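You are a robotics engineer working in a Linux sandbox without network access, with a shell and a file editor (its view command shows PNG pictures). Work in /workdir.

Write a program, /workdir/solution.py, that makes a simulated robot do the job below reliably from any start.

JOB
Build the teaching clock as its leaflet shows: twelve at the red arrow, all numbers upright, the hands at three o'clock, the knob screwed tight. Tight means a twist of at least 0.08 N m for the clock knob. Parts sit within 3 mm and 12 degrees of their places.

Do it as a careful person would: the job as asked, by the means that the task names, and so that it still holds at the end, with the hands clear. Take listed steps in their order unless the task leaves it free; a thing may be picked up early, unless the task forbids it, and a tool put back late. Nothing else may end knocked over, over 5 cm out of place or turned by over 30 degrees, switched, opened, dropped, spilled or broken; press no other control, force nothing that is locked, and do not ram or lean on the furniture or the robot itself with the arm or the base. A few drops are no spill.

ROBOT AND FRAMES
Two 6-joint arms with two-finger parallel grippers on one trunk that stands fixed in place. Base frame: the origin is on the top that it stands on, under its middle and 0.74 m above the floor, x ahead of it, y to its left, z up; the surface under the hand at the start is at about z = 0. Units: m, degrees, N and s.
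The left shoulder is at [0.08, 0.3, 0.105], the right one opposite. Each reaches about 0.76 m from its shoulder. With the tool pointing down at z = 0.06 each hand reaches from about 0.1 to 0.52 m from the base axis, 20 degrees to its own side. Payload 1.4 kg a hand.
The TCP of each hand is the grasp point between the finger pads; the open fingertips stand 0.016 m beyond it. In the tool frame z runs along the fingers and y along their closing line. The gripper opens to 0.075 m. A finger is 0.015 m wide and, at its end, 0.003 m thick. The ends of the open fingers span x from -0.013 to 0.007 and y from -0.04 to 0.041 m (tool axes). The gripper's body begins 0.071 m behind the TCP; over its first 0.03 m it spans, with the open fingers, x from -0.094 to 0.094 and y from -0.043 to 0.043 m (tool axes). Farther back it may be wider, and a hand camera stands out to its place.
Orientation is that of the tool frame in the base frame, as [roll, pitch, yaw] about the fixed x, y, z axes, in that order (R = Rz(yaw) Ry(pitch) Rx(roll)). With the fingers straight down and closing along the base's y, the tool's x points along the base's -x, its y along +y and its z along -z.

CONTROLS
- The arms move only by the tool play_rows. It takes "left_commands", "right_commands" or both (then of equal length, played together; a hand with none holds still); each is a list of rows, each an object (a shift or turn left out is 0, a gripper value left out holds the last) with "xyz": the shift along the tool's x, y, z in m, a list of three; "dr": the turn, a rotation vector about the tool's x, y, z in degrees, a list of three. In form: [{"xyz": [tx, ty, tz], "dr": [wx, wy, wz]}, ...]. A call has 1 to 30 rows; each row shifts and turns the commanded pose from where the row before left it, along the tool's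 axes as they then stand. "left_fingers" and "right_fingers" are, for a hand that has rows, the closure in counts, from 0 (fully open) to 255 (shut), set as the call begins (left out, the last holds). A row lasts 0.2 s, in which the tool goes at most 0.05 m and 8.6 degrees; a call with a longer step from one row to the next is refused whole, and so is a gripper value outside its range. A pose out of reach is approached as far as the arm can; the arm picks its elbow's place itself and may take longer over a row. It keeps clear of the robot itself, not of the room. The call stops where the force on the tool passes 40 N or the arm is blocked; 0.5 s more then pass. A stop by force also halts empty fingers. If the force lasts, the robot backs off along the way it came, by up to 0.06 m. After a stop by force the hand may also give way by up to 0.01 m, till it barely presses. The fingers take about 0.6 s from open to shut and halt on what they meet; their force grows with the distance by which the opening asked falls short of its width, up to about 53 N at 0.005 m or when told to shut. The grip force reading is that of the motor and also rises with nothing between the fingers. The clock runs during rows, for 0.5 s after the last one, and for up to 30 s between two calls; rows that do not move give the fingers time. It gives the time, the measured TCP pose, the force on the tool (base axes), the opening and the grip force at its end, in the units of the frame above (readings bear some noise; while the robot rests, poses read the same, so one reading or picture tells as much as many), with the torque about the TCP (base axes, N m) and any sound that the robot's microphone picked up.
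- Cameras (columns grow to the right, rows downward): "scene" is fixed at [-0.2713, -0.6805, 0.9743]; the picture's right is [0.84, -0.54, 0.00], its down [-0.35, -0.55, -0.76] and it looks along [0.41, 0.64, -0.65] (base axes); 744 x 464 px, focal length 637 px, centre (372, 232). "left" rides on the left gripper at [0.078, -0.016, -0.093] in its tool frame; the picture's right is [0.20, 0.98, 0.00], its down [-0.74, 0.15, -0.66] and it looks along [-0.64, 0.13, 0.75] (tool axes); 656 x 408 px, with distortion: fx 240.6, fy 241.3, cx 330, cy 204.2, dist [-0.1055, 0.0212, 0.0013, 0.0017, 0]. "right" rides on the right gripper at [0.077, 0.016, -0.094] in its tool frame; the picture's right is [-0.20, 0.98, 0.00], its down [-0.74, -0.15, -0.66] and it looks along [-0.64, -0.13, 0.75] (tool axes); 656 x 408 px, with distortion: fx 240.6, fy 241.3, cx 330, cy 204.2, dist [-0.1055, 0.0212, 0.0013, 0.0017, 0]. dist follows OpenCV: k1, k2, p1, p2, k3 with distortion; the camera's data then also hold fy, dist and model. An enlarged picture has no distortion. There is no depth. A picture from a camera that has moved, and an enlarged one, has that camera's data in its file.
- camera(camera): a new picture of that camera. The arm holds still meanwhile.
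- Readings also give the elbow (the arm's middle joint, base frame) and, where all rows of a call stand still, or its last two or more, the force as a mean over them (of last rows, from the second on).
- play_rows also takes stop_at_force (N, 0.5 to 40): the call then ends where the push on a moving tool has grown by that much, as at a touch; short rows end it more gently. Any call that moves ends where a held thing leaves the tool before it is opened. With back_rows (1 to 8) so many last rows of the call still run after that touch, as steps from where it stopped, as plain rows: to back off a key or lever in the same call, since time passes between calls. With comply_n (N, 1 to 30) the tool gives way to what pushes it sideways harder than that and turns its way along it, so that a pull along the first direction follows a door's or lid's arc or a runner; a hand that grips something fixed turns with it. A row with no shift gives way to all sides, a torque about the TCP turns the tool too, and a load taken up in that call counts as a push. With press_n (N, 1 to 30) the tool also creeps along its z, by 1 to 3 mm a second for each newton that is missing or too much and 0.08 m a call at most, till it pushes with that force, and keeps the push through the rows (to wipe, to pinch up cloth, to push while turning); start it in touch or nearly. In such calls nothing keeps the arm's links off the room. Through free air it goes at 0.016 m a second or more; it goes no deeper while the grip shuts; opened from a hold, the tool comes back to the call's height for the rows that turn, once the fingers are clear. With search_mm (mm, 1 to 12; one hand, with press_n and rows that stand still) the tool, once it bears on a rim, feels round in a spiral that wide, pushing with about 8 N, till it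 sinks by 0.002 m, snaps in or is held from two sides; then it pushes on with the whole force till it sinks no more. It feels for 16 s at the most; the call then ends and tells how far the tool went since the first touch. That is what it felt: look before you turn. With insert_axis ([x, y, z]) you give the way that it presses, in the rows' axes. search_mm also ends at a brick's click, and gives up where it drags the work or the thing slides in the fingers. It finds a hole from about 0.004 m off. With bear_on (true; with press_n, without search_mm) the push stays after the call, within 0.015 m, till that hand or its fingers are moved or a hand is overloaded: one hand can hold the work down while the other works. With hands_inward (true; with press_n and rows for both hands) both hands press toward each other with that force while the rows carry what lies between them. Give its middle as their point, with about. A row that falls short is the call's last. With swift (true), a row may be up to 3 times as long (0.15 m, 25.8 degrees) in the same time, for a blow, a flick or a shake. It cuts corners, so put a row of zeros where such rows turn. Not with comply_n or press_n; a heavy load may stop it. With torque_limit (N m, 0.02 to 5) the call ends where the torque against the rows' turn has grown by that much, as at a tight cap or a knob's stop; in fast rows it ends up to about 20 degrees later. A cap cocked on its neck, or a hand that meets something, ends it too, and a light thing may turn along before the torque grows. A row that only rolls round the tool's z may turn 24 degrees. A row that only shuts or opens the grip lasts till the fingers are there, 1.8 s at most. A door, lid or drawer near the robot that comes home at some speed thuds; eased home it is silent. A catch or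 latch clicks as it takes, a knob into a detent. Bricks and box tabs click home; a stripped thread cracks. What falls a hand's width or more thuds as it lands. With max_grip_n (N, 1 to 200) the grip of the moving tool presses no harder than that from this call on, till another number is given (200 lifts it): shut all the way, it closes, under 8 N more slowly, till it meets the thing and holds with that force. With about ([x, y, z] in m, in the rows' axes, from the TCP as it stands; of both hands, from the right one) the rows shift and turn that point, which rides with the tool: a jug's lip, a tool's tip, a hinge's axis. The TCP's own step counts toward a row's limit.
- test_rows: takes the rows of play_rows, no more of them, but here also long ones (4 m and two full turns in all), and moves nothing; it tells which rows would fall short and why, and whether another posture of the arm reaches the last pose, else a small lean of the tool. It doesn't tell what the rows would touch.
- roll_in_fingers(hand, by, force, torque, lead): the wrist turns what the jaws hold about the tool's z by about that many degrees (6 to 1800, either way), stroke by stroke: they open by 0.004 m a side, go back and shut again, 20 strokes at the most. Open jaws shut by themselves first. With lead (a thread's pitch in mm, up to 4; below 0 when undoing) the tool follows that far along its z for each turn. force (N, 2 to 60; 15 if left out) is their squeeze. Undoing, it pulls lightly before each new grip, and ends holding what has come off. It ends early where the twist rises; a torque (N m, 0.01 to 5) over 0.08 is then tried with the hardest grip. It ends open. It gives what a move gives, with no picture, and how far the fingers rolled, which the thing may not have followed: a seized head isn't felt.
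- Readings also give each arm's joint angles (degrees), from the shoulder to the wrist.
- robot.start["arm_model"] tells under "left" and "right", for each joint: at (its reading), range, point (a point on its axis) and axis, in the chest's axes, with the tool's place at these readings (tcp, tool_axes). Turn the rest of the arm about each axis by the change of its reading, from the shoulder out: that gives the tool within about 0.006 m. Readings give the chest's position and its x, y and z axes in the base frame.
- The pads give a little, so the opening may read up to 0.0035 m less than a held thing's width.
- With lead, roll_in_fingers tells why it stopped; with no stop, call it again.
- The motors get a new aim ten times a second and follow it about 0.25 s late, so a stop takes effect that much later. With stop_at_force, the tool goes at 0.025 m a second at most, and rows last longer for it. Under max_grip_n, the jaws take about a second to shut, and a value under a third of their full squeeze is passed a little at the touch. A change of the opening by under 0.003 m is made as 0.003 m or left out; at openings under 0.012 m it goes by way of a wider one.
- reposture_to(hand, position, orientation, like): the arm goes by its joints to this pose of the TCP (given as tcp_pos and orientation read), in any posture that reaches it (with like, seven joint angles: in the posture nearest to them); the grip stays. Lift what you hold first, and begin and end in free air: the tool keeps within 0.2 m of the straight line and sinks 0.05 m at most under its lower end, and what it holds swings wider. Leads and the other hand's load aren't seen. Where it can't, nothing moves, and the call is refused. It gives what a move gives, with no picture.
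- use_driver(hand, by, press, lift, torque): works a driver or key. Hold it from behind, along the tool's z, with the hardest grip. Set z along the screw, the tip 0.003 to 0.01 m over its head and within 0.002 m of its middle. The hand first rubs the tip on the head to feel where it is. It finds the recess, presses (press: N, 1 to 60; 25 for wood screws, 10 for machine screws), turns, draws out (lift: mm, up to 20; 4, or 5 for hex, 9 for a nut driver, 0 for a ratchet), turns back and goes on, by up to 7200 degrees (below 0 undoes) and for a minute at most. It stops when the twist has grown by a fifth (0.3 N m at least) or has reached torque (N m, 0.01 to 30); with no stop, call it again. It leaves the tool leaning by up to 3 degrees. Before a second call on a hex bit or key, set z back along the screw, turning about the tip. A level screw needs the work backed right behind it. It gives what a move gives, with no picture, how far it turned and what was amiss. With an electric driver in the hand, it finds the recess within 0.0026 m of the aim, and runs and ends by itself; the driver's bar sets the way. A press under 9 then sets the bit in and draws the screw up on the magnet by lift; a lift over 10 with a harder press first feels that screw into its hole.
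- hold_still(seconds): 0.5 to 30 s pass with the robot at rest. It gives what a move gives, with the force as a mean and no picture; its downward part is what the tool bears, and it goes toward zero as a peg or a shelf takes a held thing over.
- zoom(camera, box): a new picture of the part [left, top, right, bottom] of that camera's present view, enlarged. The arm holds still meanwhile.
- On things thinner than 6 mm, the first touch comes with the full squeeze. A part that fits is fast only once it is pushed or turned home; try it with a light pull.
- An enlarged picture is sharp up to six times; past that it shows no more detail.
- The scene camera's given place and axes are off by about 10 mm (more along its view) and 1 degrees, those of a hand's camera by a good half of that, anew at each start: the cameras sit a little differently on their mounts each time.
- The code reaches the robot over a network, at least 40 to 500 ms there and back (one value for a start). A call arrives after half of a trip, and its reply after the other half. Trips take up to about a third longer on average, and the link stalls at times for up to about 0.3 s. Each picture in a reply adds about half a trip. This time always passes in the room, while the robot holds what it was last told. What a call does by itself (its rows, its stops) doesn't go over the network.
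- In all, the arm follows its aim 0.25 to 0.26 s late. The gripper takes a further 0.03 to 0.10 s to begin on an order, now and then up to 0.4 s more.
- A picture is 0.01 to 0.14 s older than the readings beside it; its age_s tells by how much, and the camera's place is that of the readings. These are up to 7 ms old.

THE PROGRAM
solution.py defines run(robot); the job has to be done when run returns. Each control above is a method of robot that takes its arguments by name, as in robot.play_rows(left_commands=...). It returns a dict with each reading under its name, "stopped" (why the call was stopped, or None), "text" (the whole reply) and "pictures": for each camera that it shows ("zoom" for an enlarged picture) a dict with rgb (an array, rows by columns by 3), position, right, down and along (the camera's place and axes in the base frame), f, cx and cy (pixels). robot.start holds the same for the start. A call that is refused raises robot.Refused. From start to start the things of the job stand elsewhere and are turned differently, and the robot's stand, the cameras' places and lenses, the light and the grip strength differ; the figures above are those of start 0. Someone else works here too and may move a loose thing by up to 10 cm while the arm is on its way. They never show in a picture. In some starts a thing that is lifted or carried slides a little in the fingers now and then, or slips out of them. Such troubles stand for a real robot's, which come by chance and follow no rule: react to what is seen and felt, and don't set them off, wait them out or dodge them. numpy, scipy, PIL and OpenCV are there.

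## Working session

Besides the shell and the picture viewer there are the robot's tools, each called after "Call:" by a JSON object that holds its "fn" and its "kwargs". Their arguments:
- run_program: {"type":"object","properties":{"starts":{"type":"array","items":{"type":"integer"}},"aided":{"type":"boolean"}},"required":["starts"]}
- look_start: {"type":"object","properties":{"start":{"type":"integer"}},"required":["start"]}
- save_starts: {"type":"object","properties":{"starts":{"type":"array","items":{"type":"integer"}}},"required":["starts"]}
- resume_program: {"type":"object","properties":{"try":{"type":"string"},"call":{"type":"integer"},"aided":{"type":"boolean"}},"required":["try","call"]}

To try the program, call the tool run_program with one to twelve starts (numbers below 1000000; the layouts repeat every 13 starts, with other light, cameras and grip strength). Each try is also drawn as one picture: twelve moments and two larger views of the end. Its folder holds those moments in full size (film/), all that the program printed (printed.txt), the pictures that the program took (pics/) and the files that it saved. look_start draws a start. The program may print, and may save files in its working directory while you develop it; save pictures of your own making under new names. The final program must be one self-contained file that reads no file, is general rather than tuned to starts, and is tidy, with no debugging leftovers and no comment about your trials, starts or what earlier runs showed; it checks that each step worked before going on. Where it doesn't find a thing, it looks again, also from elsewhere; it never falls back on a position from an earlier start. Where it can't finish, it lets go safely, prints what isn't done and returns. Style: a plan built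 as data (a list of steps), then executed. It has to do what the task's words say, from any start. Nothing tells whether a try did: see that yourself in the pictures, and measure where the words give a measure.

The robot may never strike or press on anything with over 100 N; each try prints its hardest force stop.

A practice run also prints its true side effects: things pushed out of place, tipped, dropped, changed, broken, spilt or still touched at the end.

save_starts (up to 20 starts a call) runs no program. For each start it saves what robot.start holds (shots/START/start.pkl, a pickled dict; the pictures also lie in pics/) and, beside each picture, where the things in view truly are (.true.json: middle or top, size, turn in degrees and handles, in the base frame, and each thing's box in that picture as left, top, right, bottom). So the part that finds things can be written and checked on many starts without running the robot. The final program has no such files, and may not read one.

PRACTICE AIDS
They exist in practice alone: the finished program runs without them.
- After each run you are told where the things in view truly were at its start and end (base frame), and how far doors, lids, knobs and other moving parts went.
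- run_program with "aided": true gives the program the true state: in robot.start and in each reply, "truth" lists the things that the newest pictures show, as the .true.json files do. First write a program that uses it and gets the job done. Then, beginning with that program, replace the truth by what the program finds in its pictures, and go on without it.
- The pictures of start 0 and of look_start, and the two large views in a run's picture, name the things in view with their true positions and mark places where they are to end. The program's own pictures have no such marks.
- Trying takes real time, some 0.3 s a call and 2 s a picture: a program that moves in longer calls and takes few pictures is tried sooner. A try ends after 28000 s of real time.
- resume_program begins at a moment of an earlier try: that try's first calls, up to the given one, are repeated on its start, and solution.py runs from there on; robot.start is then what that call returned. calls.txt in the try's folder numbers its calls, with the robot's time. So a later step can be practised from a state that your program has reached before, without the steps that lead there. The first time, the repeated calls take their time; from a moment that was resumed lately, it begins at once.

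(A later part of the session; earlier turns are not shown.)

```bash
cd /workdir; cat dev/rec.py; cat dev/drop.py dev/dropall.py; awk -F'[][]' '$2>=370 && $2<=470' runs/041_start66/trace.txt | grep -v "follow\|see_board\|glide" | cut -c1-220 | head -120
```

```text
# ---- development recorder (not part of the final program)
import pickle, time, traceback, functools
np.set_printoptions(suppress=True, linewidth=220, precision=1)
NAMES={f'number {w} block':BLOCKS[i] for i,w in enumerate('one two three four five six seven eight nine ten eleven twelve'.split())}
NAMES.update({'hour hand':HOUR_HAND,'minute hand':MINUTE_HAND,'clock knob':KNOB,'clock board':'board'})
MM=np.array([1000,1000,1000,1/RAD,1/RAD,1/RAD])
class Recorder:
    def __init__(s,robot):
        s.robot=robot; s.start=robot.start; s.Refused=robot.Refused; s.log=[]; s.truth={}; s.note(robot.start); s.n=0; s.text=[]; s.cases=[]; s.zooms=0
    def note(s,r):
        for t in r.get('truth') or []: s.truth[NAMES.get(t['name'],t['name'])]=t
    def true_pose(s,k):
        t=s.truth[k]; T=flat(*t['centre'][:2],t['yaw']*RAD)
        return T if k=='board' else T@flat(*-k.middle[:2])
    def __getattr__(s,name):
        f=getattr(s.robot,name)
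        def call(**k):
            r=f(**k); s.note(r); s.n+=1; s.zooms+=name=='zoom'
            d=dict(r); d['pictures']={c:{a:(cv2.imencode('.jpg',b,[1,98,cv2.IMWRITE_JPEG_SAMPLING_FACTOR,cv2.IMWRITE_JPEG_SAMPLING_FACTOR_444])[1] if 0 else b.shape) if a=='rgb' else b for a,b in p.items()} for c,p in (r.get('pictures') or {}).items()}
            s.log.append((name,k,d))
            if r.get('stopped'): say('STOPPED',r['stopped'])
            elif name!='zoom' and len(r.get('text',''))>0:
                extra=[l for l in r['text'].split('\n') if l.strip() and not l.startswith(('left_','right_','clock','chest','truth')) and 'joints allow' not in l and 'every row' not in l]
                if extra: say('TEXT',' / '.join(extra)[:300])
            return r
        return call
    def save(s):
        pickle.dump((s.start,s.log),open('log.pkl','wb')); pickle.dump(s.cases,open('cases.pkl','wb')); open('trace.txt','w').write('\n'.join(s.text)+'\n')
REC=None
def say(*a):
    l=f'[{REC.n}] '+' '.join(str(round(float(x),2)) if isinstance(x,(float,np.floating)) else str(x) for x in a); REC.text.append(l)
    if type(REC.robot).__name__=='Dry': print(l)
def spy(cls,name,show):
    f=getattr(cls,name)
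    @functools.wraps(f)
    def g(*a,**k):
        r=f(*a,**k)
        try: m=show(r,*a,**k)
        except Exception as e: m=('spy failed',repr(e))
        if m is not None: say(name,*m)
        return r
    setattr(cls,name,g)
def terr(s,T):
    t=REC.truth.get(s)
    if not t: return 'at',apply(T,s.middle)*1000,'tilt',round(tilt_of(T)/RAD)
    return 'err',(apply(T,s.middle)-t['centre'])*1000,'yaw',round(wrap(yaw_of(T)-t['yaw']*RAD)/RAD),'tilt',round(tilt_of(T)/RAD),t.get('tilt'),'z',t['centre'][2]
spy(Surveyor,'see_board',lambda r,w,v,*a:(v.camera.name,None) if not r else (v.camera.name,'sup',r.support,r.count,'board',w.calibration.errors('board')*[1000,1000,1/RAD]))
spy(Surveyor,'see_load',lambda r,w,v,h,*a,**k:(None,) if not r else ('sup',r.support,'held',step_of(h.load[1]@frame(turn(1,np.pi)))*MM,'open',h.opening*1000))
spy(Surveyor,'see_part',lambda r,w,v,s,*a:None if r else (s.name,'LOST'))
spy(Surveyor,'note',lambda r,w,s,T:(s.name,*terr(s,T)))
spy(Surveyor,'identify',lambda r,w,v,*a,**k:(v.camera.name,'missing',[s.name for s in SHAPES if s not in w.loose and s not in w.seated],'strangers',[(c,np.round(p[:2]*100).tolist()) for c,p in w.strangers]) if k.get('enlarge',True) else None)
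spy(Surveyor,'learn_fingers',lambda r,w,h:(h.name,r,step_of(h.mount@h.grip)*MM) if not h.calibrated else None)
spy(Surveyor,'see_seated',lambda r,w,v,s,b:(s.name,None if r is None else step_of(r)*MM))
spy(Workshop,'look',lambda r,w,c:(c.name,))
spy(Builder,'sight_seat',lambda r,w,h,*a:(None,) if r is None else (step_of(inv(h.load[0].seat)@r)*MM,'F',h.reply[h.name+'_ft_force']))
spy(Builder,'plan_strokes',lambda r,w:(r[0].name,180-tilt_of(r[1])/RAD,r[2]/RAD,r[3]/RAD))
spy(Builder,'orbit',lambda r,w,h,s,a,*x,**k:(a/RAD,k,h.reply[h.name+'_wrist_torque']))
spy(Hand,'glide',lambda r,h,P,*a,**k:(h.name,'miss',(h.pose[:3,3]-P[-1][:3,3])*1000,rotvec(h.pose[:3,:3]@P[-1][:3,:3].T)/RAD,'F',h.reply[h.name+'_ft_force']))
spy(Hand,'follow',lambda r,h,c,*a,**k:(h.name,len(c),'q',np.round(h.q/RAD),'miss',(h.pose[:3,3]-h.real(c[-1])[:3,3])*1000))

def keep(kind,v,**k):
    REC.cases.append(dict(kind=kind,n=REC.n,zoom=v.zoom,pose=v.pose,hidden=cv2.imencode('.png',v.hidden)[1],balance=v.camera.balance,camera=v.camera.name,**k))
def before(cls,name,do):
    f=getattr(cls,name)
    def g(*a,**k):
        do(*a,**k); return f(*a,**k)
    setattr(cls,name,g)
spy(Camera,'snap',lambda r,*a:setattr(r,'zoom',REC.zooms-1))
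before(Surveyor,'see_load',lambda w,v,h,sunk=0,fresh=False:keep('load',v,fresh=fresh,shape=h.load[0].name,tool=h.grip,held=h.load[1],sunk=sunk))
before(Surveyor,'see_part',lambda w,v,s:keep('part',v,shape=s.name,T=w.loose[s]))
before(Surveyor,'see_board',lambda w,v,*a:keep('board',v,T=w.board,seated=[s.name for s in w.seated]))
before(Surveyor,'see_seated',lambda w,v,s,b:keep('seated',v,shape=s.name,board=b and b.pose,seated=[s.name for s in w.seated]))
before(Room,'take',lambda w,v:keep('look',v))
before(Handler,'pick',lambda w,h,s,g:say('PICK',s.name,h.name,'width',g.width*1000,'cost',g.cost,'tilt',round(tilt_of(w.loose[s])/RAD),'lean',round(180-tilt_of(w.loose[s]@g.pose)/RAD)))
before(Handler,'put_down',lambda w,h,*a:say('PUT DOWN',h.load[0].name))
before(Handler,'push',lambda w,h,s,k:say('PUSH',s.name,h.name,h.load and h.load[0].name,k.cost,k.direction*100,k.aside,np.round(h.solve(k.pose)/RAD)))
spy(Handler,'put_down',lambda r,w,h,*a:('q',np.round(h.q/RAD),'lean',180-tilt_of(h.pose)/RAD))
spy(Handler,'push',lambda r,w,h,s,k:(s.name,REC.truth.get(s,{}).get('centre'),REC.truth.get(s,{}).get('tilt')))
_recognise=recognise
def recognise(view,blob,shapes,level,*a):
    r=_recognise(view,blob,shapes,level,*a)
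    keep('recognise',view,colour=blob.colour,middle=blob.middle,level=level,result=r and (r[0],r[1].name,r[2].pose),truth={getattr(k,'name',k):t for k,t in REC.truth.items()})
    say('recognise',blob.colour,blob.middle[:2]*100,r and (r[1].name,round(float(r[0]),2),round(float(r[2].support),2)))
    return r
_Trouble=Trouble
class Trouble(_Trouble):
    def __init__(s,t): super().__init__(t); say('TROUBLE',t); REC.troubles.append(f'{REC.n}:{t[:60]}')
_attempt=attempt
def attempt(b,step):
    global BUILDER; BUILDER=b
    if not(step.action.__name__=='seat' and step.arguments[0] in b.seated): say('STEP',step.title,'clock',max(h.reply['clock'] for h in b.hands),'cpu',time.process_time())
    if STOP_AT and STOP_AT in step.title: raise StopIteration
    return _attempt(b,step)
STOP_AT=None
_run=run
def run(robot):
    global REC
    REC=Recorder(robot); REC.troubles=[]
    try: _run(REC)
    except StopIteration: finish(BUILDER)
    except Exception:
        say(traceback.format_exc()); print(REC.text[-1][-900:])
    r=BUILDER.room; pickle.dump(dict(height=r.height,indoors=r.indoors,cleared=r.cleared,table=r.table),open('room.pkl','wb'))
    REC.save(); print(REC.n,'calls',REC.zooms,'pics',round(time.process_time()),'cpu;',REC.troubles)
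def finish(b):
    bad=[(s.name,)+terr(s,T) for s,T in b.loose.items() if s in REC.truth and (norm(apply(T,s.middle)-REC.truth[s]['centre'])>0.012 or (s is not KNOB and abs(wrap(yaw_of(T)-REC.truth[s]['yaw']*RAD))>0.2))]
    print('missing',[s.name for s in SHAPES if s not in b.loose],'bad',bad,'strangers',[(c,np.round(p[:2]*100).tolist()) for c,p in b.strangers])
# ---- development only: lets go of parts in mid carry
_getattr=Recorder.__getattr__
DROP=dict(left=None,done=set(),rng=np.random.default_rng(int(time.time())))
def _arm(w,h,s,g):
    if s.name in DROPS and s.name not in DROP['done']: DROP['left']=int(DROP['rng'].integers(*DROP_ROWS))
    else: DROP['left']=None
before(Handler,'pick',_arm)
def _dropping(s,name):
    call=_getattr(s,name)
    if name!='play_rows': return call
    def play(**k):
        side='left' if 'left_commands' in k else 'right'; rows=k[side+'_commands']
        hand=[h for h in BUILDER.hands if h.name==side][0]
        if not hand.load or DROP['left'] is None or 'stop_at_force' in k or side+'_fingers' in k: return call(**k)
        if DROP['left']>=len(rows): DROP['left']-=len(rows); return call(**k)
        still=[{'xyz':[0,0,0],'dr':[0,0,0]}]; n=DROP['left']; DROP['left']=None; DROP['done'].add(hand.load[0].name)
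        if n: call(**{side+'_commands':rows[:n]})
        call(**{side+'_commands':rows[n:n+1]+still*2,side+'_fingers':int(255*(1-(hand.opening+0.01)/0.075))})
        r=dict(call(**{side+'_commands':still*4,side+'_fingers':255})); r['stopped']='dropped'
        say('DROPPED',hand.load[0].name,np.array(r[side+'_tcp_pos'])*1000)
        hand.read(r); hand.aim=hand.reading
        return r
    return play
Recorder.__getattr__=_dropping
DROPS=[s.name for s in SHAPES]; DROP_ROWS=(4,20)
[371] look left
[372] recognise blue [19.8 -0.2] ('block 5', 2.06, 0.99)
[372] note block 5 err [ 4.2  0.9 -1.2] yaw 0 tilt 1 0 z 0.01
[372] identify left missing [] strangers [('grey', [61.0, 43.0]), ('grey', [56.0, 3.0]), ('grey', [76.0, 35.0]), ('grey', [44.0, 20.0]), ('orange', [-7.0, 20.0]), ('orange', [-6.0, -23.0])]
[372] PICK block 5 left width 31.18 cost 0.0 tilt 1 lean 1
[375] note block 5 err [ 4.3  1.4 -1.6] yaw 0 tilt 1 0 z 0.01
[377] note block 5 err [ 6.1  1.9 -2. ] yaw 1 tilt 1 0 z 0.01
[380] see_load sup 0.99 held [ -3.6   0.3  27.1   0.6   0.4 119.8] open 30.4
[383] see_load sup 0.96 held [ -3.7   0.4  27.    0.6   0.4 119.8] open 30.4
[383] sight_seat [-2.   0.9 50.8  0.2 -0.2  0.4] F [-0.4, 0.3, 1.3]
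[385] see_load sup 0.96 held [ -3.6   0.3  27.    0.7   0.3 119.8] open 30.4
[385] sight_seat [-0.3 -1.4 14.3  0.1 -0.2 -0. ] F [0.6, -0.3, 0.8]
[387] see_load sup 0.94 held [ -3.6   0.4  27.    0.6   0.4 119.8] open 30.4
[387] sight_seat [-0.5 -0.  -0.8  0.2  0.1 -0. ] F [2.8, 1.5, 5.7]
[390] see_seated block 5 [ 0.2  0.  -1.3 -0.1  0.2 -1.2]
[390] STEP put the block 6 in its place clock 588.6 cpu 56.37
[390] PICK block 6 left width 27.0 cost 0.0 tilt 0 lean 0
[393] note block 6 err [ 5.   2.8 -1.7] yaw 0 tilt 0 0 z 0.01
[395] note block 6 err [ 4.9  3.1 -1.3] yaw 0 tilt 1 0 z 0.01
[398] see_load sup 0.95 held [-3.   0.1 28.1  0.1  0.7  0.3] open 25.5
[402] DROPPED block 6 [276.5 181.8  85.1]
[402] TROUBLE the left arm does not get there: dropped
[404] look left
[405] recognise orange [-3.6  5.5] None
[406] recognise purple [33.1 26.2] ('block 6', 1.39, 0.76)
[406] note block 6 err [-0.7  3.4 11.3] yaw 139 tilt 139 113 z 0.03
[406] identify left missing [] strangers [('grey', [61.0, 43.0]), ('grey', [56.0, 3.0]), ('grey', [76.0, 35.0]), ('grey', [44.0, 20.0]), ('orange', [-7.0, 20.0]), ('orange', [-6.0, -23.0]), ('orange', [-4.0, 5.0])]
[406] PICK block 6 left width 39.0 cost 1.87 tilt 139 lean 15
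[409] note block 6 err [ 3.4  3.6 -1. ] yaw 145 tilt 117 113 z 0.03
[411] look left
[412] note block 6 err [ 2.9  4.  -4.9] yaw 145 tilt 116 113 z 0.03
[412] PUSH block 6 left None 5.34 [-50.   86.6   0. ] 0.0 [  9.   9. 112.  54.  90.  38.]
[415] note block 6 err [ 4.   4.  -1.7] yaw 146 tilt 116 113 z 0.03
[419] see_part block 6 LOST
[419] push block 6 [0.362, 0.317, 0.017] 90
[420] look left
[420] identify left missing ['block 6'] strangers [('grey', [61.0, 43.0]), ('grey', [56.0, 3.0]), ('grey', [76.0, 35.0]), ('grey', [44.0, 20.0]), ('orange', [-7.0, 20.0]), ('orange', [-6.0, -23.0]), ('orange', [-4.0, 5.0
[422] look scene
[423] recognise purple [36.7 32.1] ('block 6', 1.3, 0.84)
[423] note block 6 err [ 3.3  4.4 -2.1] yaw 49 tilt 91 90 z 0.02
[423] identify scene missing [] strangers [('grey', [61.0, 43.0]), ('grey', [56.0, 3.0]), ('grey', [76.0, 35.0]), ('grey', [44.0, 20.0]), ('orange', [-7.0, 20.0]), ('orange', [-6.0, -23.0])]
[423] TROUBLE the block 6 is out of reach
[425] look left
[426] note block 6 err [ 3.4  3.6 -1.6] yaw 48 tilt 91 90 z 0.02
[426] TROUBLE the block 6 is out of reach
[428] look left
[429] note block 6 err [ 3.2  3.7 -0.2] yaw 48 tilt 90 90 z 0.02
[429] TROUBLE the block 6 is out of reach
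[431] look left
[432] note block 6 err [ 3.6  4.7 -0.6] yaw 48 tilt 90 90 z 0.02
[432] TROUBLE the block 6 is out of reach
[434] look left
[435] note block 6 err [ 2.6  5.2 -1.4] yaw 49 tilt 90 90 z 0.02
[435] TROUBLE the block 6 is out of reach
[437] look left
[438] note block 6 err [ 2.9  5.1 -2. ] yaw 48 tilt 90 90 z 0.02
[438] TROUBLE the block 6 is out of reach
[440] look left
[441] note block 6 err [ 2.9  4.2 -1.7] yaw 49 tilt 91 90 z 0.02
[441] TROUBLE the block 6 is out of reach
[443] look left
[444] note block 6 err [ 2.4  3.9 -1.3] yaw 48 tilt 90 90 z 0.02
[444] TROUBLE the block 6 is out of reach
[446] look left
[447] note block 6 err [ 3.3  3.6 -1.7] yaw 48 tilt 90 90 z 0.02
[447] TROUBLE the block 6 is out of reach
[449] look left
[450] note block 6 err [ 2.8  3.7 -0.7] yaw 48 tilt 90 90 z 0.02
[450] TROUBLE the block 6 is out of reach
[452] look left
[453] note block 6 err [3.  3.1 1.6] yaw 48 tilt 90 90 z 0.02
[453] TROUBLE the block 6 is out of reach
[453] STEP put the block 7 in its place clock 687.3 cpu 77.52
[453] PICK block 7 left width 33.0 cost 0.0 tilt 1 lean 1
[456] note block 7 err [1.3 4.4 0.8] yaw 0 tilt 1 0 z 0.01
[458] note block 7 err [1.9 4.  0.6] yaw 0 tilt 1 0 z 0.01
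[461] see_load sup 0.95 held [-3.4  0.3 28.9 -0.5  0.7 44.5] open 31.5
[465] DROPPED block 7 [398.3 507.5 109.2]
[465] TROUBLE the left arm does not get there: dropped
[467] look left
[468] recognise red [40.5 55.4] ('block 7', 2.08, 1.0)
[468] note block 7 err [0.8 5.5 0.6] yaw 0 tilt 0 0 z 0.01
[468] identify left missing [] strangers [('grey', [61.0, 43.0]), ('grey', [56.0, 3.0]), ('grey', [76.0, 35.0]), ('grey', [44.0, 20.0]), ('orange', [-7.0, 20.0]), ('orange', [-6.0, -23.0])]
[468] PICK block 7 left width 33.0 cost 0.0 tilt 0 lean 0
```

```bash
cd /workdir; awk -F'[][]' '$2>=525 && $2<=700' runs/041_start66/trace.txt | grep -v "follow\|see_board\|glide\|identify\|look " | cut -c1-170 | head -150
```

```text
[526] note block 9 err [ 0.9  5.2 -3. ] yaw 0 tilt 1 0 z 0.01
[529] see_load sup 0.99 held [-3.1  0.  28.1  0.3 -0.9 90. ] open 23.2
[533] DROPPED block 9 [375.8 286.9  91.6]
[533] TROUBLE the left arm does not get there: dropped
[536] recognise yellow [37.8 18.9] ('block 9', 1.72, 0.97)
[536] note block 9 err [ 3.9  1.3 -5.2] yaw -178 tilt 90 180 z 0.03
[536] PICK block 9 left width 36.0 cost 0.85 tilt 90 lean 20
[539] recognise yellow [37.3 19.4] ('block 9', 1.75, 0.97)
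[539] note block 9 err [ 2.5  3.1 -5.8] yaw 1 tilt 90 180 z 0.03
[539] PICK block 9 left width 36.0 cost 0.84 tilt 90 lean 20
[542] note block 9 err [  8.8   0.9 -11.2] yaw -2 tilt 81 180 z 0.03
[545] note block 9 err [ 4.6  1.9 -9.3] yaw 1 tilt 89 180 z 0.03
[545] PUSH block 9 right None 5.11 [-50.   86.6   0. ] 0.0 [53. 41. 76. 24. 88. 21.]
[549] note block 9 err [ 5.1  5.3 -2.3] yaw 159 tilt 179 180 z 0.03
[553] note block 9 err [ 3.1  6.4 -2.2] yaw -154 tilt 179 180 z 0.03
[553] recognise red [28.1 28.8] None
[553] recognise red [47.2 16.8] None
[553] recognise purple [37.1 37.8] None
[553] push block 9 [0.351, 0.222, 0.032] 180
[553] PICK block 9 left width 36.0 cost 1.92 tilt 179 lean 30
[557] note block 9 err [ 2.2  4.6 -2.7] yaw -150 tilt 179 180 z 0.03
[557] recognise blue [26.7 15.5] None
[557] recognise purple [36.1 34.9] ('block 12', 1.51, 0.71)
[559] note block 9 err [ 2.2  3.2 -2.7] yaw -143 tilt 179 180 z 0.03
[562] see_load sup 0.96 held [  2.8   0.3   0.4   0.5 150.3   0.3] open 35.3
[563] PUT DOWN block 9
[564] see_load sup 1.0 held [  2.8   0.3   0.4   0.5 150.3   0.3] open 35.3
[568] note block 9 err [3.9 3.1 0. ] yaw -171 tilt 90 90 z 0.01
[568] put_down q [ 23. -33. 149.  41.  46. -56.] lean 46.98
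[571] note block 9 err [3.5 3.1 2.1] yaw -180 tilt 90 90 z 0.01
[571] PICK block 9 left width 36.0 cost 1.86 tilt 90 lean 30
[574] note block 9 err [2.9 4.3 4.3] yaw -180 tilt 90 90 z 0.01
[574] recognise blue [28.7 16.3] None
[576] note block 9 err [ 3.4  3.3 -0.3] yaw 180 tilt 90 90 z 0.01
[579] see_load sup 0.96 held [ 9.1 -0.5 14.5  0.6 58.9  1.3] open 35.0
[580] PUT DOWN block 9
[581] see_load sup 0.96 held [ 9.1 -0.6 14.5  0.7 58.8  1.3] open 35.0
[585] note block 9 err [ 2.   4.8 -0.5] yaw -169 tilt 0 0 z 0.01
[585] put_down q [ 24. -33. 149.  40.  46. -55.] lean 47.0
[588] note block 9 err [ 3.1  2.1 -2. ] yaw 1 tilt 0 0 z 0.01
[588] PICK block 9 left width 36.0 cost 0.0 tilt 0 lean 0
[591] note block 9 err [ 3.2  1.2 -3.3] yaw 1 tilt 0 0 z 0.01
[591] recognise blue [28.6 16. ] None
[593] note block 9 err [ 3.   0.6 -3.1] yaw 0 tilt 1 0 z 0.01
[596] see_load sup 0.99 held [ -1.9   0.5  27.7   1.6   0.  179.9] open 35.0
[599] see_load sup 0.84 held [ -1.8   0.5  27.7   1.6   0.2 179.9] open 35.0
[599] sight_seat [25.8 18.  49.7  0.2 -0.4 -3.2] F [-0.9, 0.6, 0.4]
[599] TROUBLE the block 9 can't be seated as it is held
[600] PUT DOWN block 9
[601] see_load sup 0.99 held [ -1.8   0.6  27.7   1.7   0.4 180. ] open 35.0
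[605] note block 9 err [ 5.8  7.8 -0.5] yaw 3 tilt 0 0 z 0.01
[605] put_down q [-11.  40.  66.  75.  89.  50.] lean 0.15
[605] PICK block 9 left width 36.0 cost 0.0 tilt 0 lean 0
[608] note block 9 err [ 2.1  5.1 -2.7] yaw 0 tilt 0 0 z 0.01
[608] recognise purple [36.5 35. ] ('block 6', 1.01, 0.62)
[610] note block 9 err [ 2.2  5.  -2.7] yaw 1 tilt 0 0 z 0.01
[614] see_load sup 1.0 held [  -3.     0.4   30.2   -1.5   -0.1 -179.8] open 35.0
[615] PUT DOWN block 9
[616] see_load sup 0.96 held [  -3.1    0.5   30.2   -1.5   -0.1 -179.8] open 35.0
[620] note block 9 err [ 0.9  7.8 -0.5] yaw 1 tilt 0 0 z 0.01
[620] put_down q [-11.  39.  66.  75.  90.  51.] lean 0.34
[620] PICK block 9 left width 36.0 cost 0.0 tilt 0 lean 0
[623] note block 9 err [ 1.1  5.8 -2.8] yaw 1 tilt 0 0 z 0.01
[623] recognise purple [36.5 35.1] ('block 6', 1.03, 0.65)
[625] note block 9 err [ 1.4  4.6 -2.8] yaw 1 tilt 0 0 z 0.01
[628] see_load sup 0.99 held [  -3.9    0.5   29.8   -1.6   -0.3 -180. ] open 35.0
[629] PUT DOWN block 9
[630] see_load sup 0.96 held [  -3.9    0.5   29.9   -1.6   -0.4 -179.9] open 35.0
[634] note block 9 err [ 1.8  8.8 -0.5] yaw -1 tilt 0 0 z 0.01
[634] put_down q [-11.  39.  66.  75.  90.  51.] lean 0.22
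[634] PICK block 9 left width 36.0 cost 0.0 tilt 0 lean 0
[637] note block 9 err [ 1.6  6.4 -2.7] yaw 0 tilt 0 0 z 0.01
[637] recognise purple [36.5 35.1] ('block 6', 0.98, 0.61)
[639] note block 9 err [ 2.   5.2 -2.7] yaw 0 tilt 0 0 z 0.01
[642] see_load sup 1.0 held [  -2.3    0.4   29.5   -1.8    0.  -180. ] open 35.0
[643] PUT DOWN block 9
[644] see_load sup 0.99 held [  -2.3    0.4   29.5   -1.8    0.  -180. ] open 35.0
[648] note block 9 err [ 4.9  6.8 -0.5] yaw 3 tilt 0 0 z 0.01
[648] put_down q [-11.  39.  66.  75.  90.  51.] lean 0.14
[648] PICK block 9 left width 36.0 cost 0.0 tilt 0 lean 0
[651] note block 9 err [ 2.   6.1 -2.5] yaw 1 tilt 0 0 z 0.01
[651] recognise purple [36.5 35.1] ('block 6', 1.05, 0.67)
[653] note block 9 err [ 2.1  5.6 -2.9] yaw 1 tilt 0 0 z 0.01
[658] see_load sup 1.0 held [ -2.4   0.5  29.1   1.6   0.1 180. ] open 35.0
[659] PUT DOWN block 9
[660] see_load sup 0.97 held [  -2.5    0.5   29.2   -1.6   -0.1 -180. ] open 35.0
[664] note block 9 err [ 1.9  7.8 -0.5] yaw 2 tilt 0 0 z 0.01
[664] put_down q [-11.  39.  66.  75.  89.  51.] lean 0.12
[664] PICK block 9 left width 36.0 cost 0.0 tilt 0 lean 0
[667] note block 9 err [ 1.4  6.6 -2.9] yaw 1 tilt 0 0 z 0.01
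[667] recognise purple [36.5 35.1] ('block 6', 1.01, 0.62)
[669] note block 9 err [ 1.8  5.2 -3. ] yaw 1 tilt 0 0 z 0.01
[672] see_load sup 1.0 held [  -3.8    0.5   29.5   -1.5   -0.2 -180. ] open 35.0
[673] PUT DOWN block 9
[674] see_load sup 0.96 held [  -3.9    0.5   29.6   -1.5   -0.3 -179.9] open 35.0
[678] note block 9 err [ 0.9  7.8 -0.5] yaw 1 tilt 0 0 z 0.01
[678] put_down q [-11.  39.  66.  74.  89.  51.] lean 0.15
[678] PICK block 9 left width 36.0 cost 0.0 tilt 0 lean 0
[681] note block 9 err [ 1.1  6.9 -2.8] yaw 0 tilt 0 0 z 0.01
[681] recognise purple [36.5 35.1] ('block 6', 1.05, 0.68)
[683] note block 9 err [ 1.4  5.  -3. ] yaw 0 tilt 0 0 z 0.01
[686] see_load sup 1.0 held [ -3.5   0.4  29.2   1.5  -0.2 180. ] open 35.0
[687] PUT DOWN block 9
[688] see_load sup 0.98 held [  -3.6    0.4   29.2   -1.5    0.2 -180. ] open 35.0
[692] note block 9 err [-0.1  8.8 -0.5] yaw 1 tilt 0 0 z 0.01
[692] put_down q [-11.  39.  66.  75.  90.  51.] lean 0.14
[692] PICK block 9 left width 36.0 cost 0.0 tilt 0 lean 0
[695] note block 9 err [ 1.9  7.  -2.8] yaw 1 tilt 0 0 z 0.01
[695] recognise purple [36.5 35.1] ('block 6', 1.03, 0.66)
[697] note block 9 err [ 1.9  5.5 -2.8] yaw 1 tilt 0 0 z 0.01
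[700] see_load sup 0.99 held [  -3.3    0.5   28.9   -1.8   -0.1 -180. ] open 35.0
```

```bash
cd /workdir; cat src/55_finding.py
```

```text
# ---------------------------------------------------------------------------
# Finding the board and the parts without knowing where they are
# ---------------------------------------------------------------------------

TABLE_GREY = 110
SURE = 1.65  # a part is taken as recognised from this merit on


def white_balance(views, table):
    """Gains that make a middle grey of the table, or of the commonest dull colour ahead of the robot."""
    colours, seen = map(np.array, zip(*[from_above(view, MAP, 0) for view in views]))
    colours = colours[seen & (table if (seen & table).sum() > 150 else norm(MAP - (0.25, 0)) < 0.36)]
    if len(colours) < 150:
        return np.ones(3)
    colours = colours[colours.sum(1) > 0.7 * np.median(colours.sum(1))]
    tints, middle, grey = tint(colours), np.zeros(2), TABLE_GREY * np.ones(3)
    for width in (0.2, 0.12, 0.08, 0.05, 0.03, 0.02):
        near = norm(tints - middle) < width
        if near.sum() < 40:
            break
        middle, grey = np.median(tints[near], 0), np.median(colours[near], 0)
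    return TABLE_GREY / grey


def from_above(view, grid, z):
    """The picture laid out on a level grid, and where it is seen at all."""
    local = apply(inv(view.pose), lift(grid, z))
    uv = view.pixels(local)
    return view.read(uv), view.visible(uv) & (local[..., 2] > 0.03)


def spot_board(view):
    """Likely poses of the board: a ring of wood round a pale dial, with a red arrow on it."""
    cell = 0.005
    grid = np.stack(np.meshgrid(np.arange(-0.1, 0.85, cell), np.arange(-0.7, 0.8, cell), indexing="ij"), -1)
    colours, seen = from_above(view, grid, BOARD_TOP)
    plain = is_plain(colours)
    pale = plain & (colours.mean(-1) > 1.15 * TABLE_GREY)
    radius = cell * norm(np.stack(np.mgrid[-30:31, -30:31], -1))
    score = 0
    for sign, inner, outer in ((~plain, 0.074, 0.119), (pale, 0.015, 0.062), (plain, 0.132, 0.15)):
        ring = np.float32((radius > inner) & (radius < outer))
        score = score + cv2.filter2D(np.float32(seen * (2.0 * sign - 1)), -1, ring / ring.sum())
    wood = cv2.filter2D(np.float32(seen & is_wood(colours)), -1, np.float32(abs(radius - 0.095) < 0.025))
    score[wood < 100] = 0
    if score.max() < 1.0:
        return []
    centre = grid.reshape(-1, 2)[score.argmax()]
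    angles = np.arange(120) * 3 * RAD
    colours, seen = from_above(view, centre + heading(angles)[:, None] * np.linspace(0.043, 0.06, 8)[:, None], DIAL_TOP)
    red = ndimage.gaussian_filter1d((likeness(tint(colours), "red") * seen).mean(1), 2, mode="wrap")
    return [flat(*centre, angles[red.argmax()] - np.pi / 2)] if red.max() > 0.1 else []


def paint_mask(view, colour):
    smooth = cv2.GaussianBlur(view.rgb, (0, 0), 0.7)
    if colour != "grey":
        return likeness(tint(smooth), colour) > 0.5
    size = int(0.07 * view.scale(view.ground(view.size / 2, 0)))
    light = smooth.sum(-1)
    small = cv2.resize(light, None, fx=9 / max(size, 9), fy=9 / max(size, 9), interpolation=cv2.INTER_AREA)
    around = cv2.resize(ndimage.median_filter(small, 9), tuple(view.size))
    return is_plain(smooth) & (light > 1.25 * around)


class Blob:
    """A patch of one paint that is about as large as a part."""

    def __init__(self, view, colour, mask, window):
        self.colour, self.mask, self.window = colour, mask, window
        self.corner = np.array([window[1].start, window[0].start])
        self.uv = np.stack([columns, rows], 1) + self.corner
        self.middle = view.ground(self.uv.mean(0), 0.012)
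        self.scale = view.scale(self.middle)
        slant = -unit(self.middle - view.pose[:3, 3]) @ view.pose[:3, 2]
        self.area = len(rows) / self.scale ** 2 * abs(slant)
        self.length = np.ptp(self.uv, axis=0).max() / self.scale
        rim = ndimage.binary_dilation(np.pad(mask, 2), iterations=2)
        self.shown = view.visible(np.argwhere(rim & ~np.pad(mask, 2))[:, ::-1] + self.corner - 2.0).mean()


def find_blobs(view, colours):
    blobs = []
    for colour in colours:
        labels, _ = ndimage.label(paint_mask(view, colour) & (view.hidden == 0))
        for index, window in enumerate(ndimage.find_objects(labels)):
            mask = labels[window] == index + 1
            if mask.sum() < 12:
                continue
            blob = Blob(view, colour, ndimage.binary_fill_holes(mask), window)
            least, most, longest = (2e-4, 9e-4, 0.045) if colour == "grey" else (2.5e-4, 3.5e-3, 0.12)
            if least < blob.area < most and blob.length < longest and norm(blob.middle) < 1.1 and blob.scale > 0:
                blobs.append(blob)
    return blobs


def tipped_turns(shape):
    """Ways a part can lie on the table other than upright; a clock hand looks the same upside down."""
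    if shape in BLOCKS:
        normals = edge_normals(shape.outlines[0])
        turns, normals = [turn(1, np.pi)], normals[::1 if len(normals) < 8 else 4 if shape.is_round else 12]
    else:
        (hub, _), (side, shoulder) = shape.outlines[0][0], shape.outlines[1][1]
        turns, normals = [], [(shoulder, hub - side)]
    return turns + [turn(1, np.pi / 2) @ turn(2, -np.arctan2(y, x)) for x, y in normals]


def leaning_turns(shape):
    """Ways a part can lean on something."""
    tilts = (25, 48, 70, 112, 135, 157) if shape in BLOCKS else (15, 32, 55)
    return [turn(1, tilt * RAD) @ turn(2, spin * RAD)
            for tilt in tilts for spin in range(0, 360, 30 if tilt < 90 else 60)]


def resting(shape, R, level):
    """The part turned by R, standing on that level with its middle over the origin."""
    return frame(R, -R @ shape.middle * (1, 1, 0) + (0, 0, level - (shape.corners @ R[2]).min()))


def settled(shape, T):
    """The pose into which a part topples that is let go at T on the table."""
    normals, corners = shape.faces @ T[:3, :3].T, apply(T, shape.corners)
    x, y, z = normals[normals[:, 2].argmin()]
    pivot = frame(p=corners[corners[:, 2].argmin()])
    T = pivot @ nudge(np.arccos(min(-z, 1)) * unit(np.array([0, 0, 0, -y, x, 0]))) @ inv(pivot) @ T
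    return shifted(T, dz=-apply(T, shape.corners)[:, 2].min())


def match_blob(view, blob, shape, rest):
    """Scores and poses of the shape, resting in that way, turned to cover the blob."""
    size = 72
    zoom = size / (2.3 * shape.radius * blob.scale + 0.6 * blob.length * blob.scale)
    centre = blob.uv.mean(0)
    grid = centre + (np.stack(np.mgrid[:size, :size][::-1], -1) - size / 2) / zoom
    body = view.read(grid - blob.corner + 1, np.pad(np.float32(blob.mask), 1))
    if shape in BLOCKS and body.max() > 0.5:
        cv2.fillConvexPoly(body, cv2.convexHull(np.int32(np.argwhere(body > 0.5)[:, ::-1])), 1)
    light = view.read(grid, cv2.GaussianBlur(brightness(view.rgb), (0, 0), max(0.4 / zoom, 0.3)))
    core = cv2.erode(np.uint8(body > 0.5), np.ones((5, 5), np.uint8)) > 0
    plain = 1 - shape.paint(view.read(grid))
    ink = core * np.clip(plain * np.sign(shape.ink * (light - np.median(light[body > 0.5]))), 0, 1)
    ink = cv2.GaussianBlur(np.float32(ink), (0, 0), 1.0)
    shown = view.visible(grid)

    def drawn(T):
        def cells(points):
            return np.int32(16 * ((view.project(apply(T, points)) - centre) * zoom + size / 2))

        solid_part, marks = np.zeros((2, size, size), np.uint8)
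        for piece in shape.pieces:
            cv2.fillConvexPoly(solid_part, cv2.convexHull(cells(piece)), 1, shift=4)
        if shape.numeral and apply(inv(T), view.pose[:3, 3])[2] > shape.height + 0.03:
            cv2.fillPoly(marks, [cells(lift(stroke, shape.height)) for stroke in shape.numeral], 1, shift=4)
        return solid_part * shown, marks * shown

    height = apply(rest, shape.middle)[2]
    found = []
    for yaw in np.arange(0, 360, 8) * RAD:
        at = view.ground(centre, height)
        T = flat(*at[:2], yaw) @ rest
        for _ in range(1 if blob.shown > 0.95 else 3):
            moments = cv2.moments(drawn(T)[0])
            off = (np.array([moments["m10"], moments["m01"]]) / max(moments["m00"], 1) - size / 2) / zoom
            T = shifted(T, *(view.ground(centre - off, height) - at))
        solid_part, marks = drawn(T)
        score = np.minimum(solid_part, body).sum() / np.maximum(solid_part, body).sum()
        if marks.any():
            marks = cv2.GaussianBlur(np.float32(marks), (0, 0), 1.0)
            score += 0.5 * cv2.matchTemplate(ink, marks[3:-3, 3:-3], cv2.TM_CCORR_NORMED).max() - 0.4
        else:
            score -= min(6 * ink.sum() / body.sum(), 0.4) * (shape in BLOCKS)
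        found.append((score, T))
    return found


def on_table(view, T, slack):
    """A prior for a part that lies on the table near T, given in the base frame; slack loosens its height and tilt."""
    tolerance = np.array([0.02, 0.02, 0.004 * np.sqrt(slack), 0.7 * RAD * slack, 0.7 * RAD * slack, 0.5])

    def prior(seen):
        now = view.pose @ seen
        return np.concatenate([now[:3, 3] - T[:3, 3], rotvec(now[:3, :3] @ T[:3, :3].T)]) / tolerance
    return prior


def track(view, shape, T, reach, slack=1):
    """Fits a part that is expected on the table at T."""
    reaches = [r for r in (0.012, 0.008, 0.004, 0.002, 0.001, 0.0007) if r <= reach]
    return fit_pose(view, shape.model, inv(view.pose) @ T, reaches, on_table(view, T, slack), 12)


def legibility(view, block, pose):
    """Above 0 if the number is seen where that pose puts it, below 0 if it is not, and 0 if it would not show."""
    points, printed = block.label
    uv = view.pixels(apply(pose, points))
    shown = view.visible(uv)
    if shown.mean() < 0.6 or unit(inv(pose)[:3, 3] - (0, 0, block.height))[2] < 0.2:
        return 0.0
    light, printed = block.ink * brightness(view.read(uv[shown])), printed[shown]
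    return np.cov(light, printed)[0, 1] / ((light.std() + 0.02) * (printed.std() + 0.02)) - 0.4


def best_turn(view, shape, fit, slack):
    """Of the poses in which a block fills the same outline, the one that its number agrees with."""
    if shape not in BLOCKS:
        return fit
    poses = fit.pose @ shape.lookalikes
    marks = [max(legibility(view, shape, pose) for pose in spins) for spins in poses]
    if marks[0] == max(marks) == 0:
        return fit
    fits = [fit if face == spin == 0 else track(view, shape, view.pose @ poses[face, spin], 0.002, slack)
            for face, spin in np.ndindex(poses.shape[:2]) if marks[face] == max(marks) and (marks[face] > 0 or not spin)]
    return max(filter(None, fits), key=lambda found: found.support, default=None)


def upper_part(shape, level):
    """The model of a part that shows only above that level."""
    def model(eye, reach):
        every = shape.model(eye, reach)
        for edges in every:
            keep = edges.points[:, 2] >= level
            edges.points, edges.outward, edges.along = edges.points[keep], edges.outward[keep], edges.along[keep]
        return every
    return model


def edge_scores(view, model, T, shifts):
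    """How well the model's edges lie on edges of the picture, at T moved by each of the shifts."""
    every = model(inv(T)[:3, 3], 0.001)
    points, along = (np.vstack([getattr(edges, name)[::2] for edges in every]) for name in ("points", "along"))
    weight = np.concatenate([np.full(len(edges.points[::2]), edges.weight) for edges in every])
    local = apply(T, points)
    x, y = unit(view.pixels(local + 1e-4 * along @ T[:3, :3].T) - view.pixels(local)).T
    slopes = view.read(view.pixels(local + shifts[:, None]), view.slopes(0.0004 * view.f / T[2, 3]))
    across = slopes[..., 0] * (y * y - x * x) - slopes[..., 1] * 2 * x * y
    return np.tanh(np.sqrt(np.maximum(across, 0)) / 0.7) @ weight


def track_held(view, shape, tool, held, sunk=0.0, fresh=False):
    """Fits a part between the pads of the tool: it may have slid along them or swung about their line."""
    pads = frame(held[:3, :3] @ turn(2, np.arctan2(-held[1, 0], held[1, 1])))
    model = upper_part(shape, sunk)
    spins = shape is not KNOB and (shape.is_round or shape not in BLOCKS)

    def fitted(start, shift, swing, spin):
        tolerance = np.array([shift, min(shift, 0.001), shift, 0.7 * RAD, swing * RAD, spin * RAD])

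        def prior(T):
            return step_of(inv(pads) @ inv(tool) @ T @ inv(start) @ pads) / tolerance
        return fit_pose(view, model, tool @ start, [0.002, 0.001, 0.0007][shift < 0.001:], prior, 12)

    kept = fitted(held, 0.002, 1, 5) if fresh else fitted(held, 0.0002, 0.2, 0.3)
    if kept and kept.support > shape.clear_support:
        return kept
    steps = np.stack(np.meshgrid(np.arange(-10, 11), 0, np.arange(-10, 17)), -1).reshape(-1, 3) * 1e-3
    angles = np.arange(-30, 31, 3) * RAD
    starts = [frame(turn(1, angle)) @ held for angle in angles]
    if spins:
        starts += [held @ flat(0, 0, angle) for angle in angles]
    scores = np.array([edge_scores(view, model, tool @ start, steps @ tool[:3, :3].T) for start in starts])
    scores *= 1 - 0.25 * (np.resize(abs(angles), len(starts))[:, None] / (30 * RAD) + norm(steps) / 0.03)
    start, step = np.unravel_index(scores.argmax(), scores.shape)
    slid = fitted(shifted(starts[start], *steps[step]), 0.002, 3, 3)
    if slid and slid.support > max(0.6, kept.support + shape.slide_margin if kept else 0):
        return slid
    return kept if kept and kept.support > min(0.5, 0.65 - shape.slide_margin) else None


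def fit_likeliest(view, model, starts, shift, degrees, count=1):
    """The best of the fits from those few of the starts that lie best on the picture's edges."""
    scores = [edge_scores(view, model, start, np.zeros((1, 3)))[0] for start in starts]
    angles = np.multiply(degrees, RAD)
    fits = [fit_pose(view, model, starts[k], [0.002, 0.001, 0.0007], near_pose(starts[k], shift, angles), 12)
            for k in np.argsort(scores)[-count:]]
    return max(filter(None, fits), key=lambda fit: fit.support, default=None)


def track_in_pocket(view, shape, seat):
    """Fits a block that sits in its pocket, or has caught on the rim."""
    depth = BOARD_TOP - POCKET_FLOOR
    model = upper_part(shape, depth)
    spins = np.arange(-36, 37, 6) * RAD if shape.is_round else [0.0]
    home = fit_likeliest(view, model, [seat @ flat(0, 0, spin) for spin in spins], 0.002, (2, 2, 10))
    mouth = seat @ flat(0, 0, yaw_of(inv(seat) @ home.pose) if home and shape.is_round else 0, depth)
    tilts = [nudge(np.array([0, 0, rise, *degrees * RAD * axis, 0])) for axis in heading(np.arange(12) * 30 * RAD)
             for degrees, rise in ((8, 0.002), (16, 0.004), (24, 0.005), (12, 0.006), (2, 0.008))]
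    caught = fit_likeliest(view, model, [mouth @ tilt @ flat(0, 0, 0, -depth) for tilt in tilts], 0.002, (6, 6, 10), 2)
    best = caught if caught and caught.support > (home.support + 0.075 if home else 0) else home
    found = best and best.support > 0.65 and best.count > 40 and legibility(view, shape, best.pose) > -0.1
    return best if found else None


def track_on_post(view, shape, seat):
    """Fits the knob or a clock hand that sits on the post."""
    if shape is KNOB:
        starts = [seat @ flat(0, 0, 0, dz) for dz in np.arange(0, 0.011, 0.001)]
        fit = fit_likeliest(view, shape.model, starts, (0.0001, 0.0001, 0.004), 0.5)
    else:
        starts = [seat @ frame(turn(2, spin) @ turn(0, droop)) for spin in np.arange(-40, 41, 2) * RAD
                  for droop in (0, -4 * RAD, -8 * RAD)]
        fit = fit_likeliest(view, shape.model, starts, 0.001, (3, 1, 5))
    return fit if fit and fit.support > (0.4 if shape is KNOB else 0.5) else None


def recognise(view, blob, shapes, level, lost, may_lean):
    """How surely the blob is which of the shapes, with its fit, or None; lost holds the last known poses."""
    if blob.colour == "grey":
        fit = track(view, KNOB, flat(*view.ground(blob.uv.mean(0), level + KNOB.height)[:2], 0, level), 0.004)
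        return (fit.support + 1, KNOB, fit) if fit and fit.support > 0.6 and KNOB in shapes else None
    doubt = 1.15 - blob.shown
    stages = [(shapes, lambda shape: [np.eye(3)], 1, 0.0), (shapes, tipped_turns, 1, doubt),
              ([shape for shape in shapes if shape in lost and may_lean], leaning_turns, 15, doubt + 0.1)]
    best = None
    for kinds, turns, slack, penalty in stages:
        guesses = []
        for shape in kinds:
            for R in turns(shape):
                found = match_blob(view, blob, shape, resting(shape, R, level))
                before = lost[shape][:3, 2] * (shape in BLOCKS) if shape in lost else np.zeros(3)
                scores = np.array([score + 0.04 * T[:3, 2] @ before for score, T in found])
                peaks = np.flatnonzero(scores >= ndimage.maximum_filter1d(scores, 5, mode="wrap"))
                guesses += [(scores[k], shape, found[k][1]) for k in peaks]
        for score, shape, T in sorted(guesses, key=lambda guess: -guess[0])[:3 + slack]:
            fit = track(view, shape, T, 0.004, slack)
            if fit and score > 0.5 and fit.support > 0.6 and (not best or fit.support + score - penalty > best[0]):
                best = fit.support + score - penalty, shape, fit
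        if best and best[0] > SURE - penalty:
            break
    return best
```

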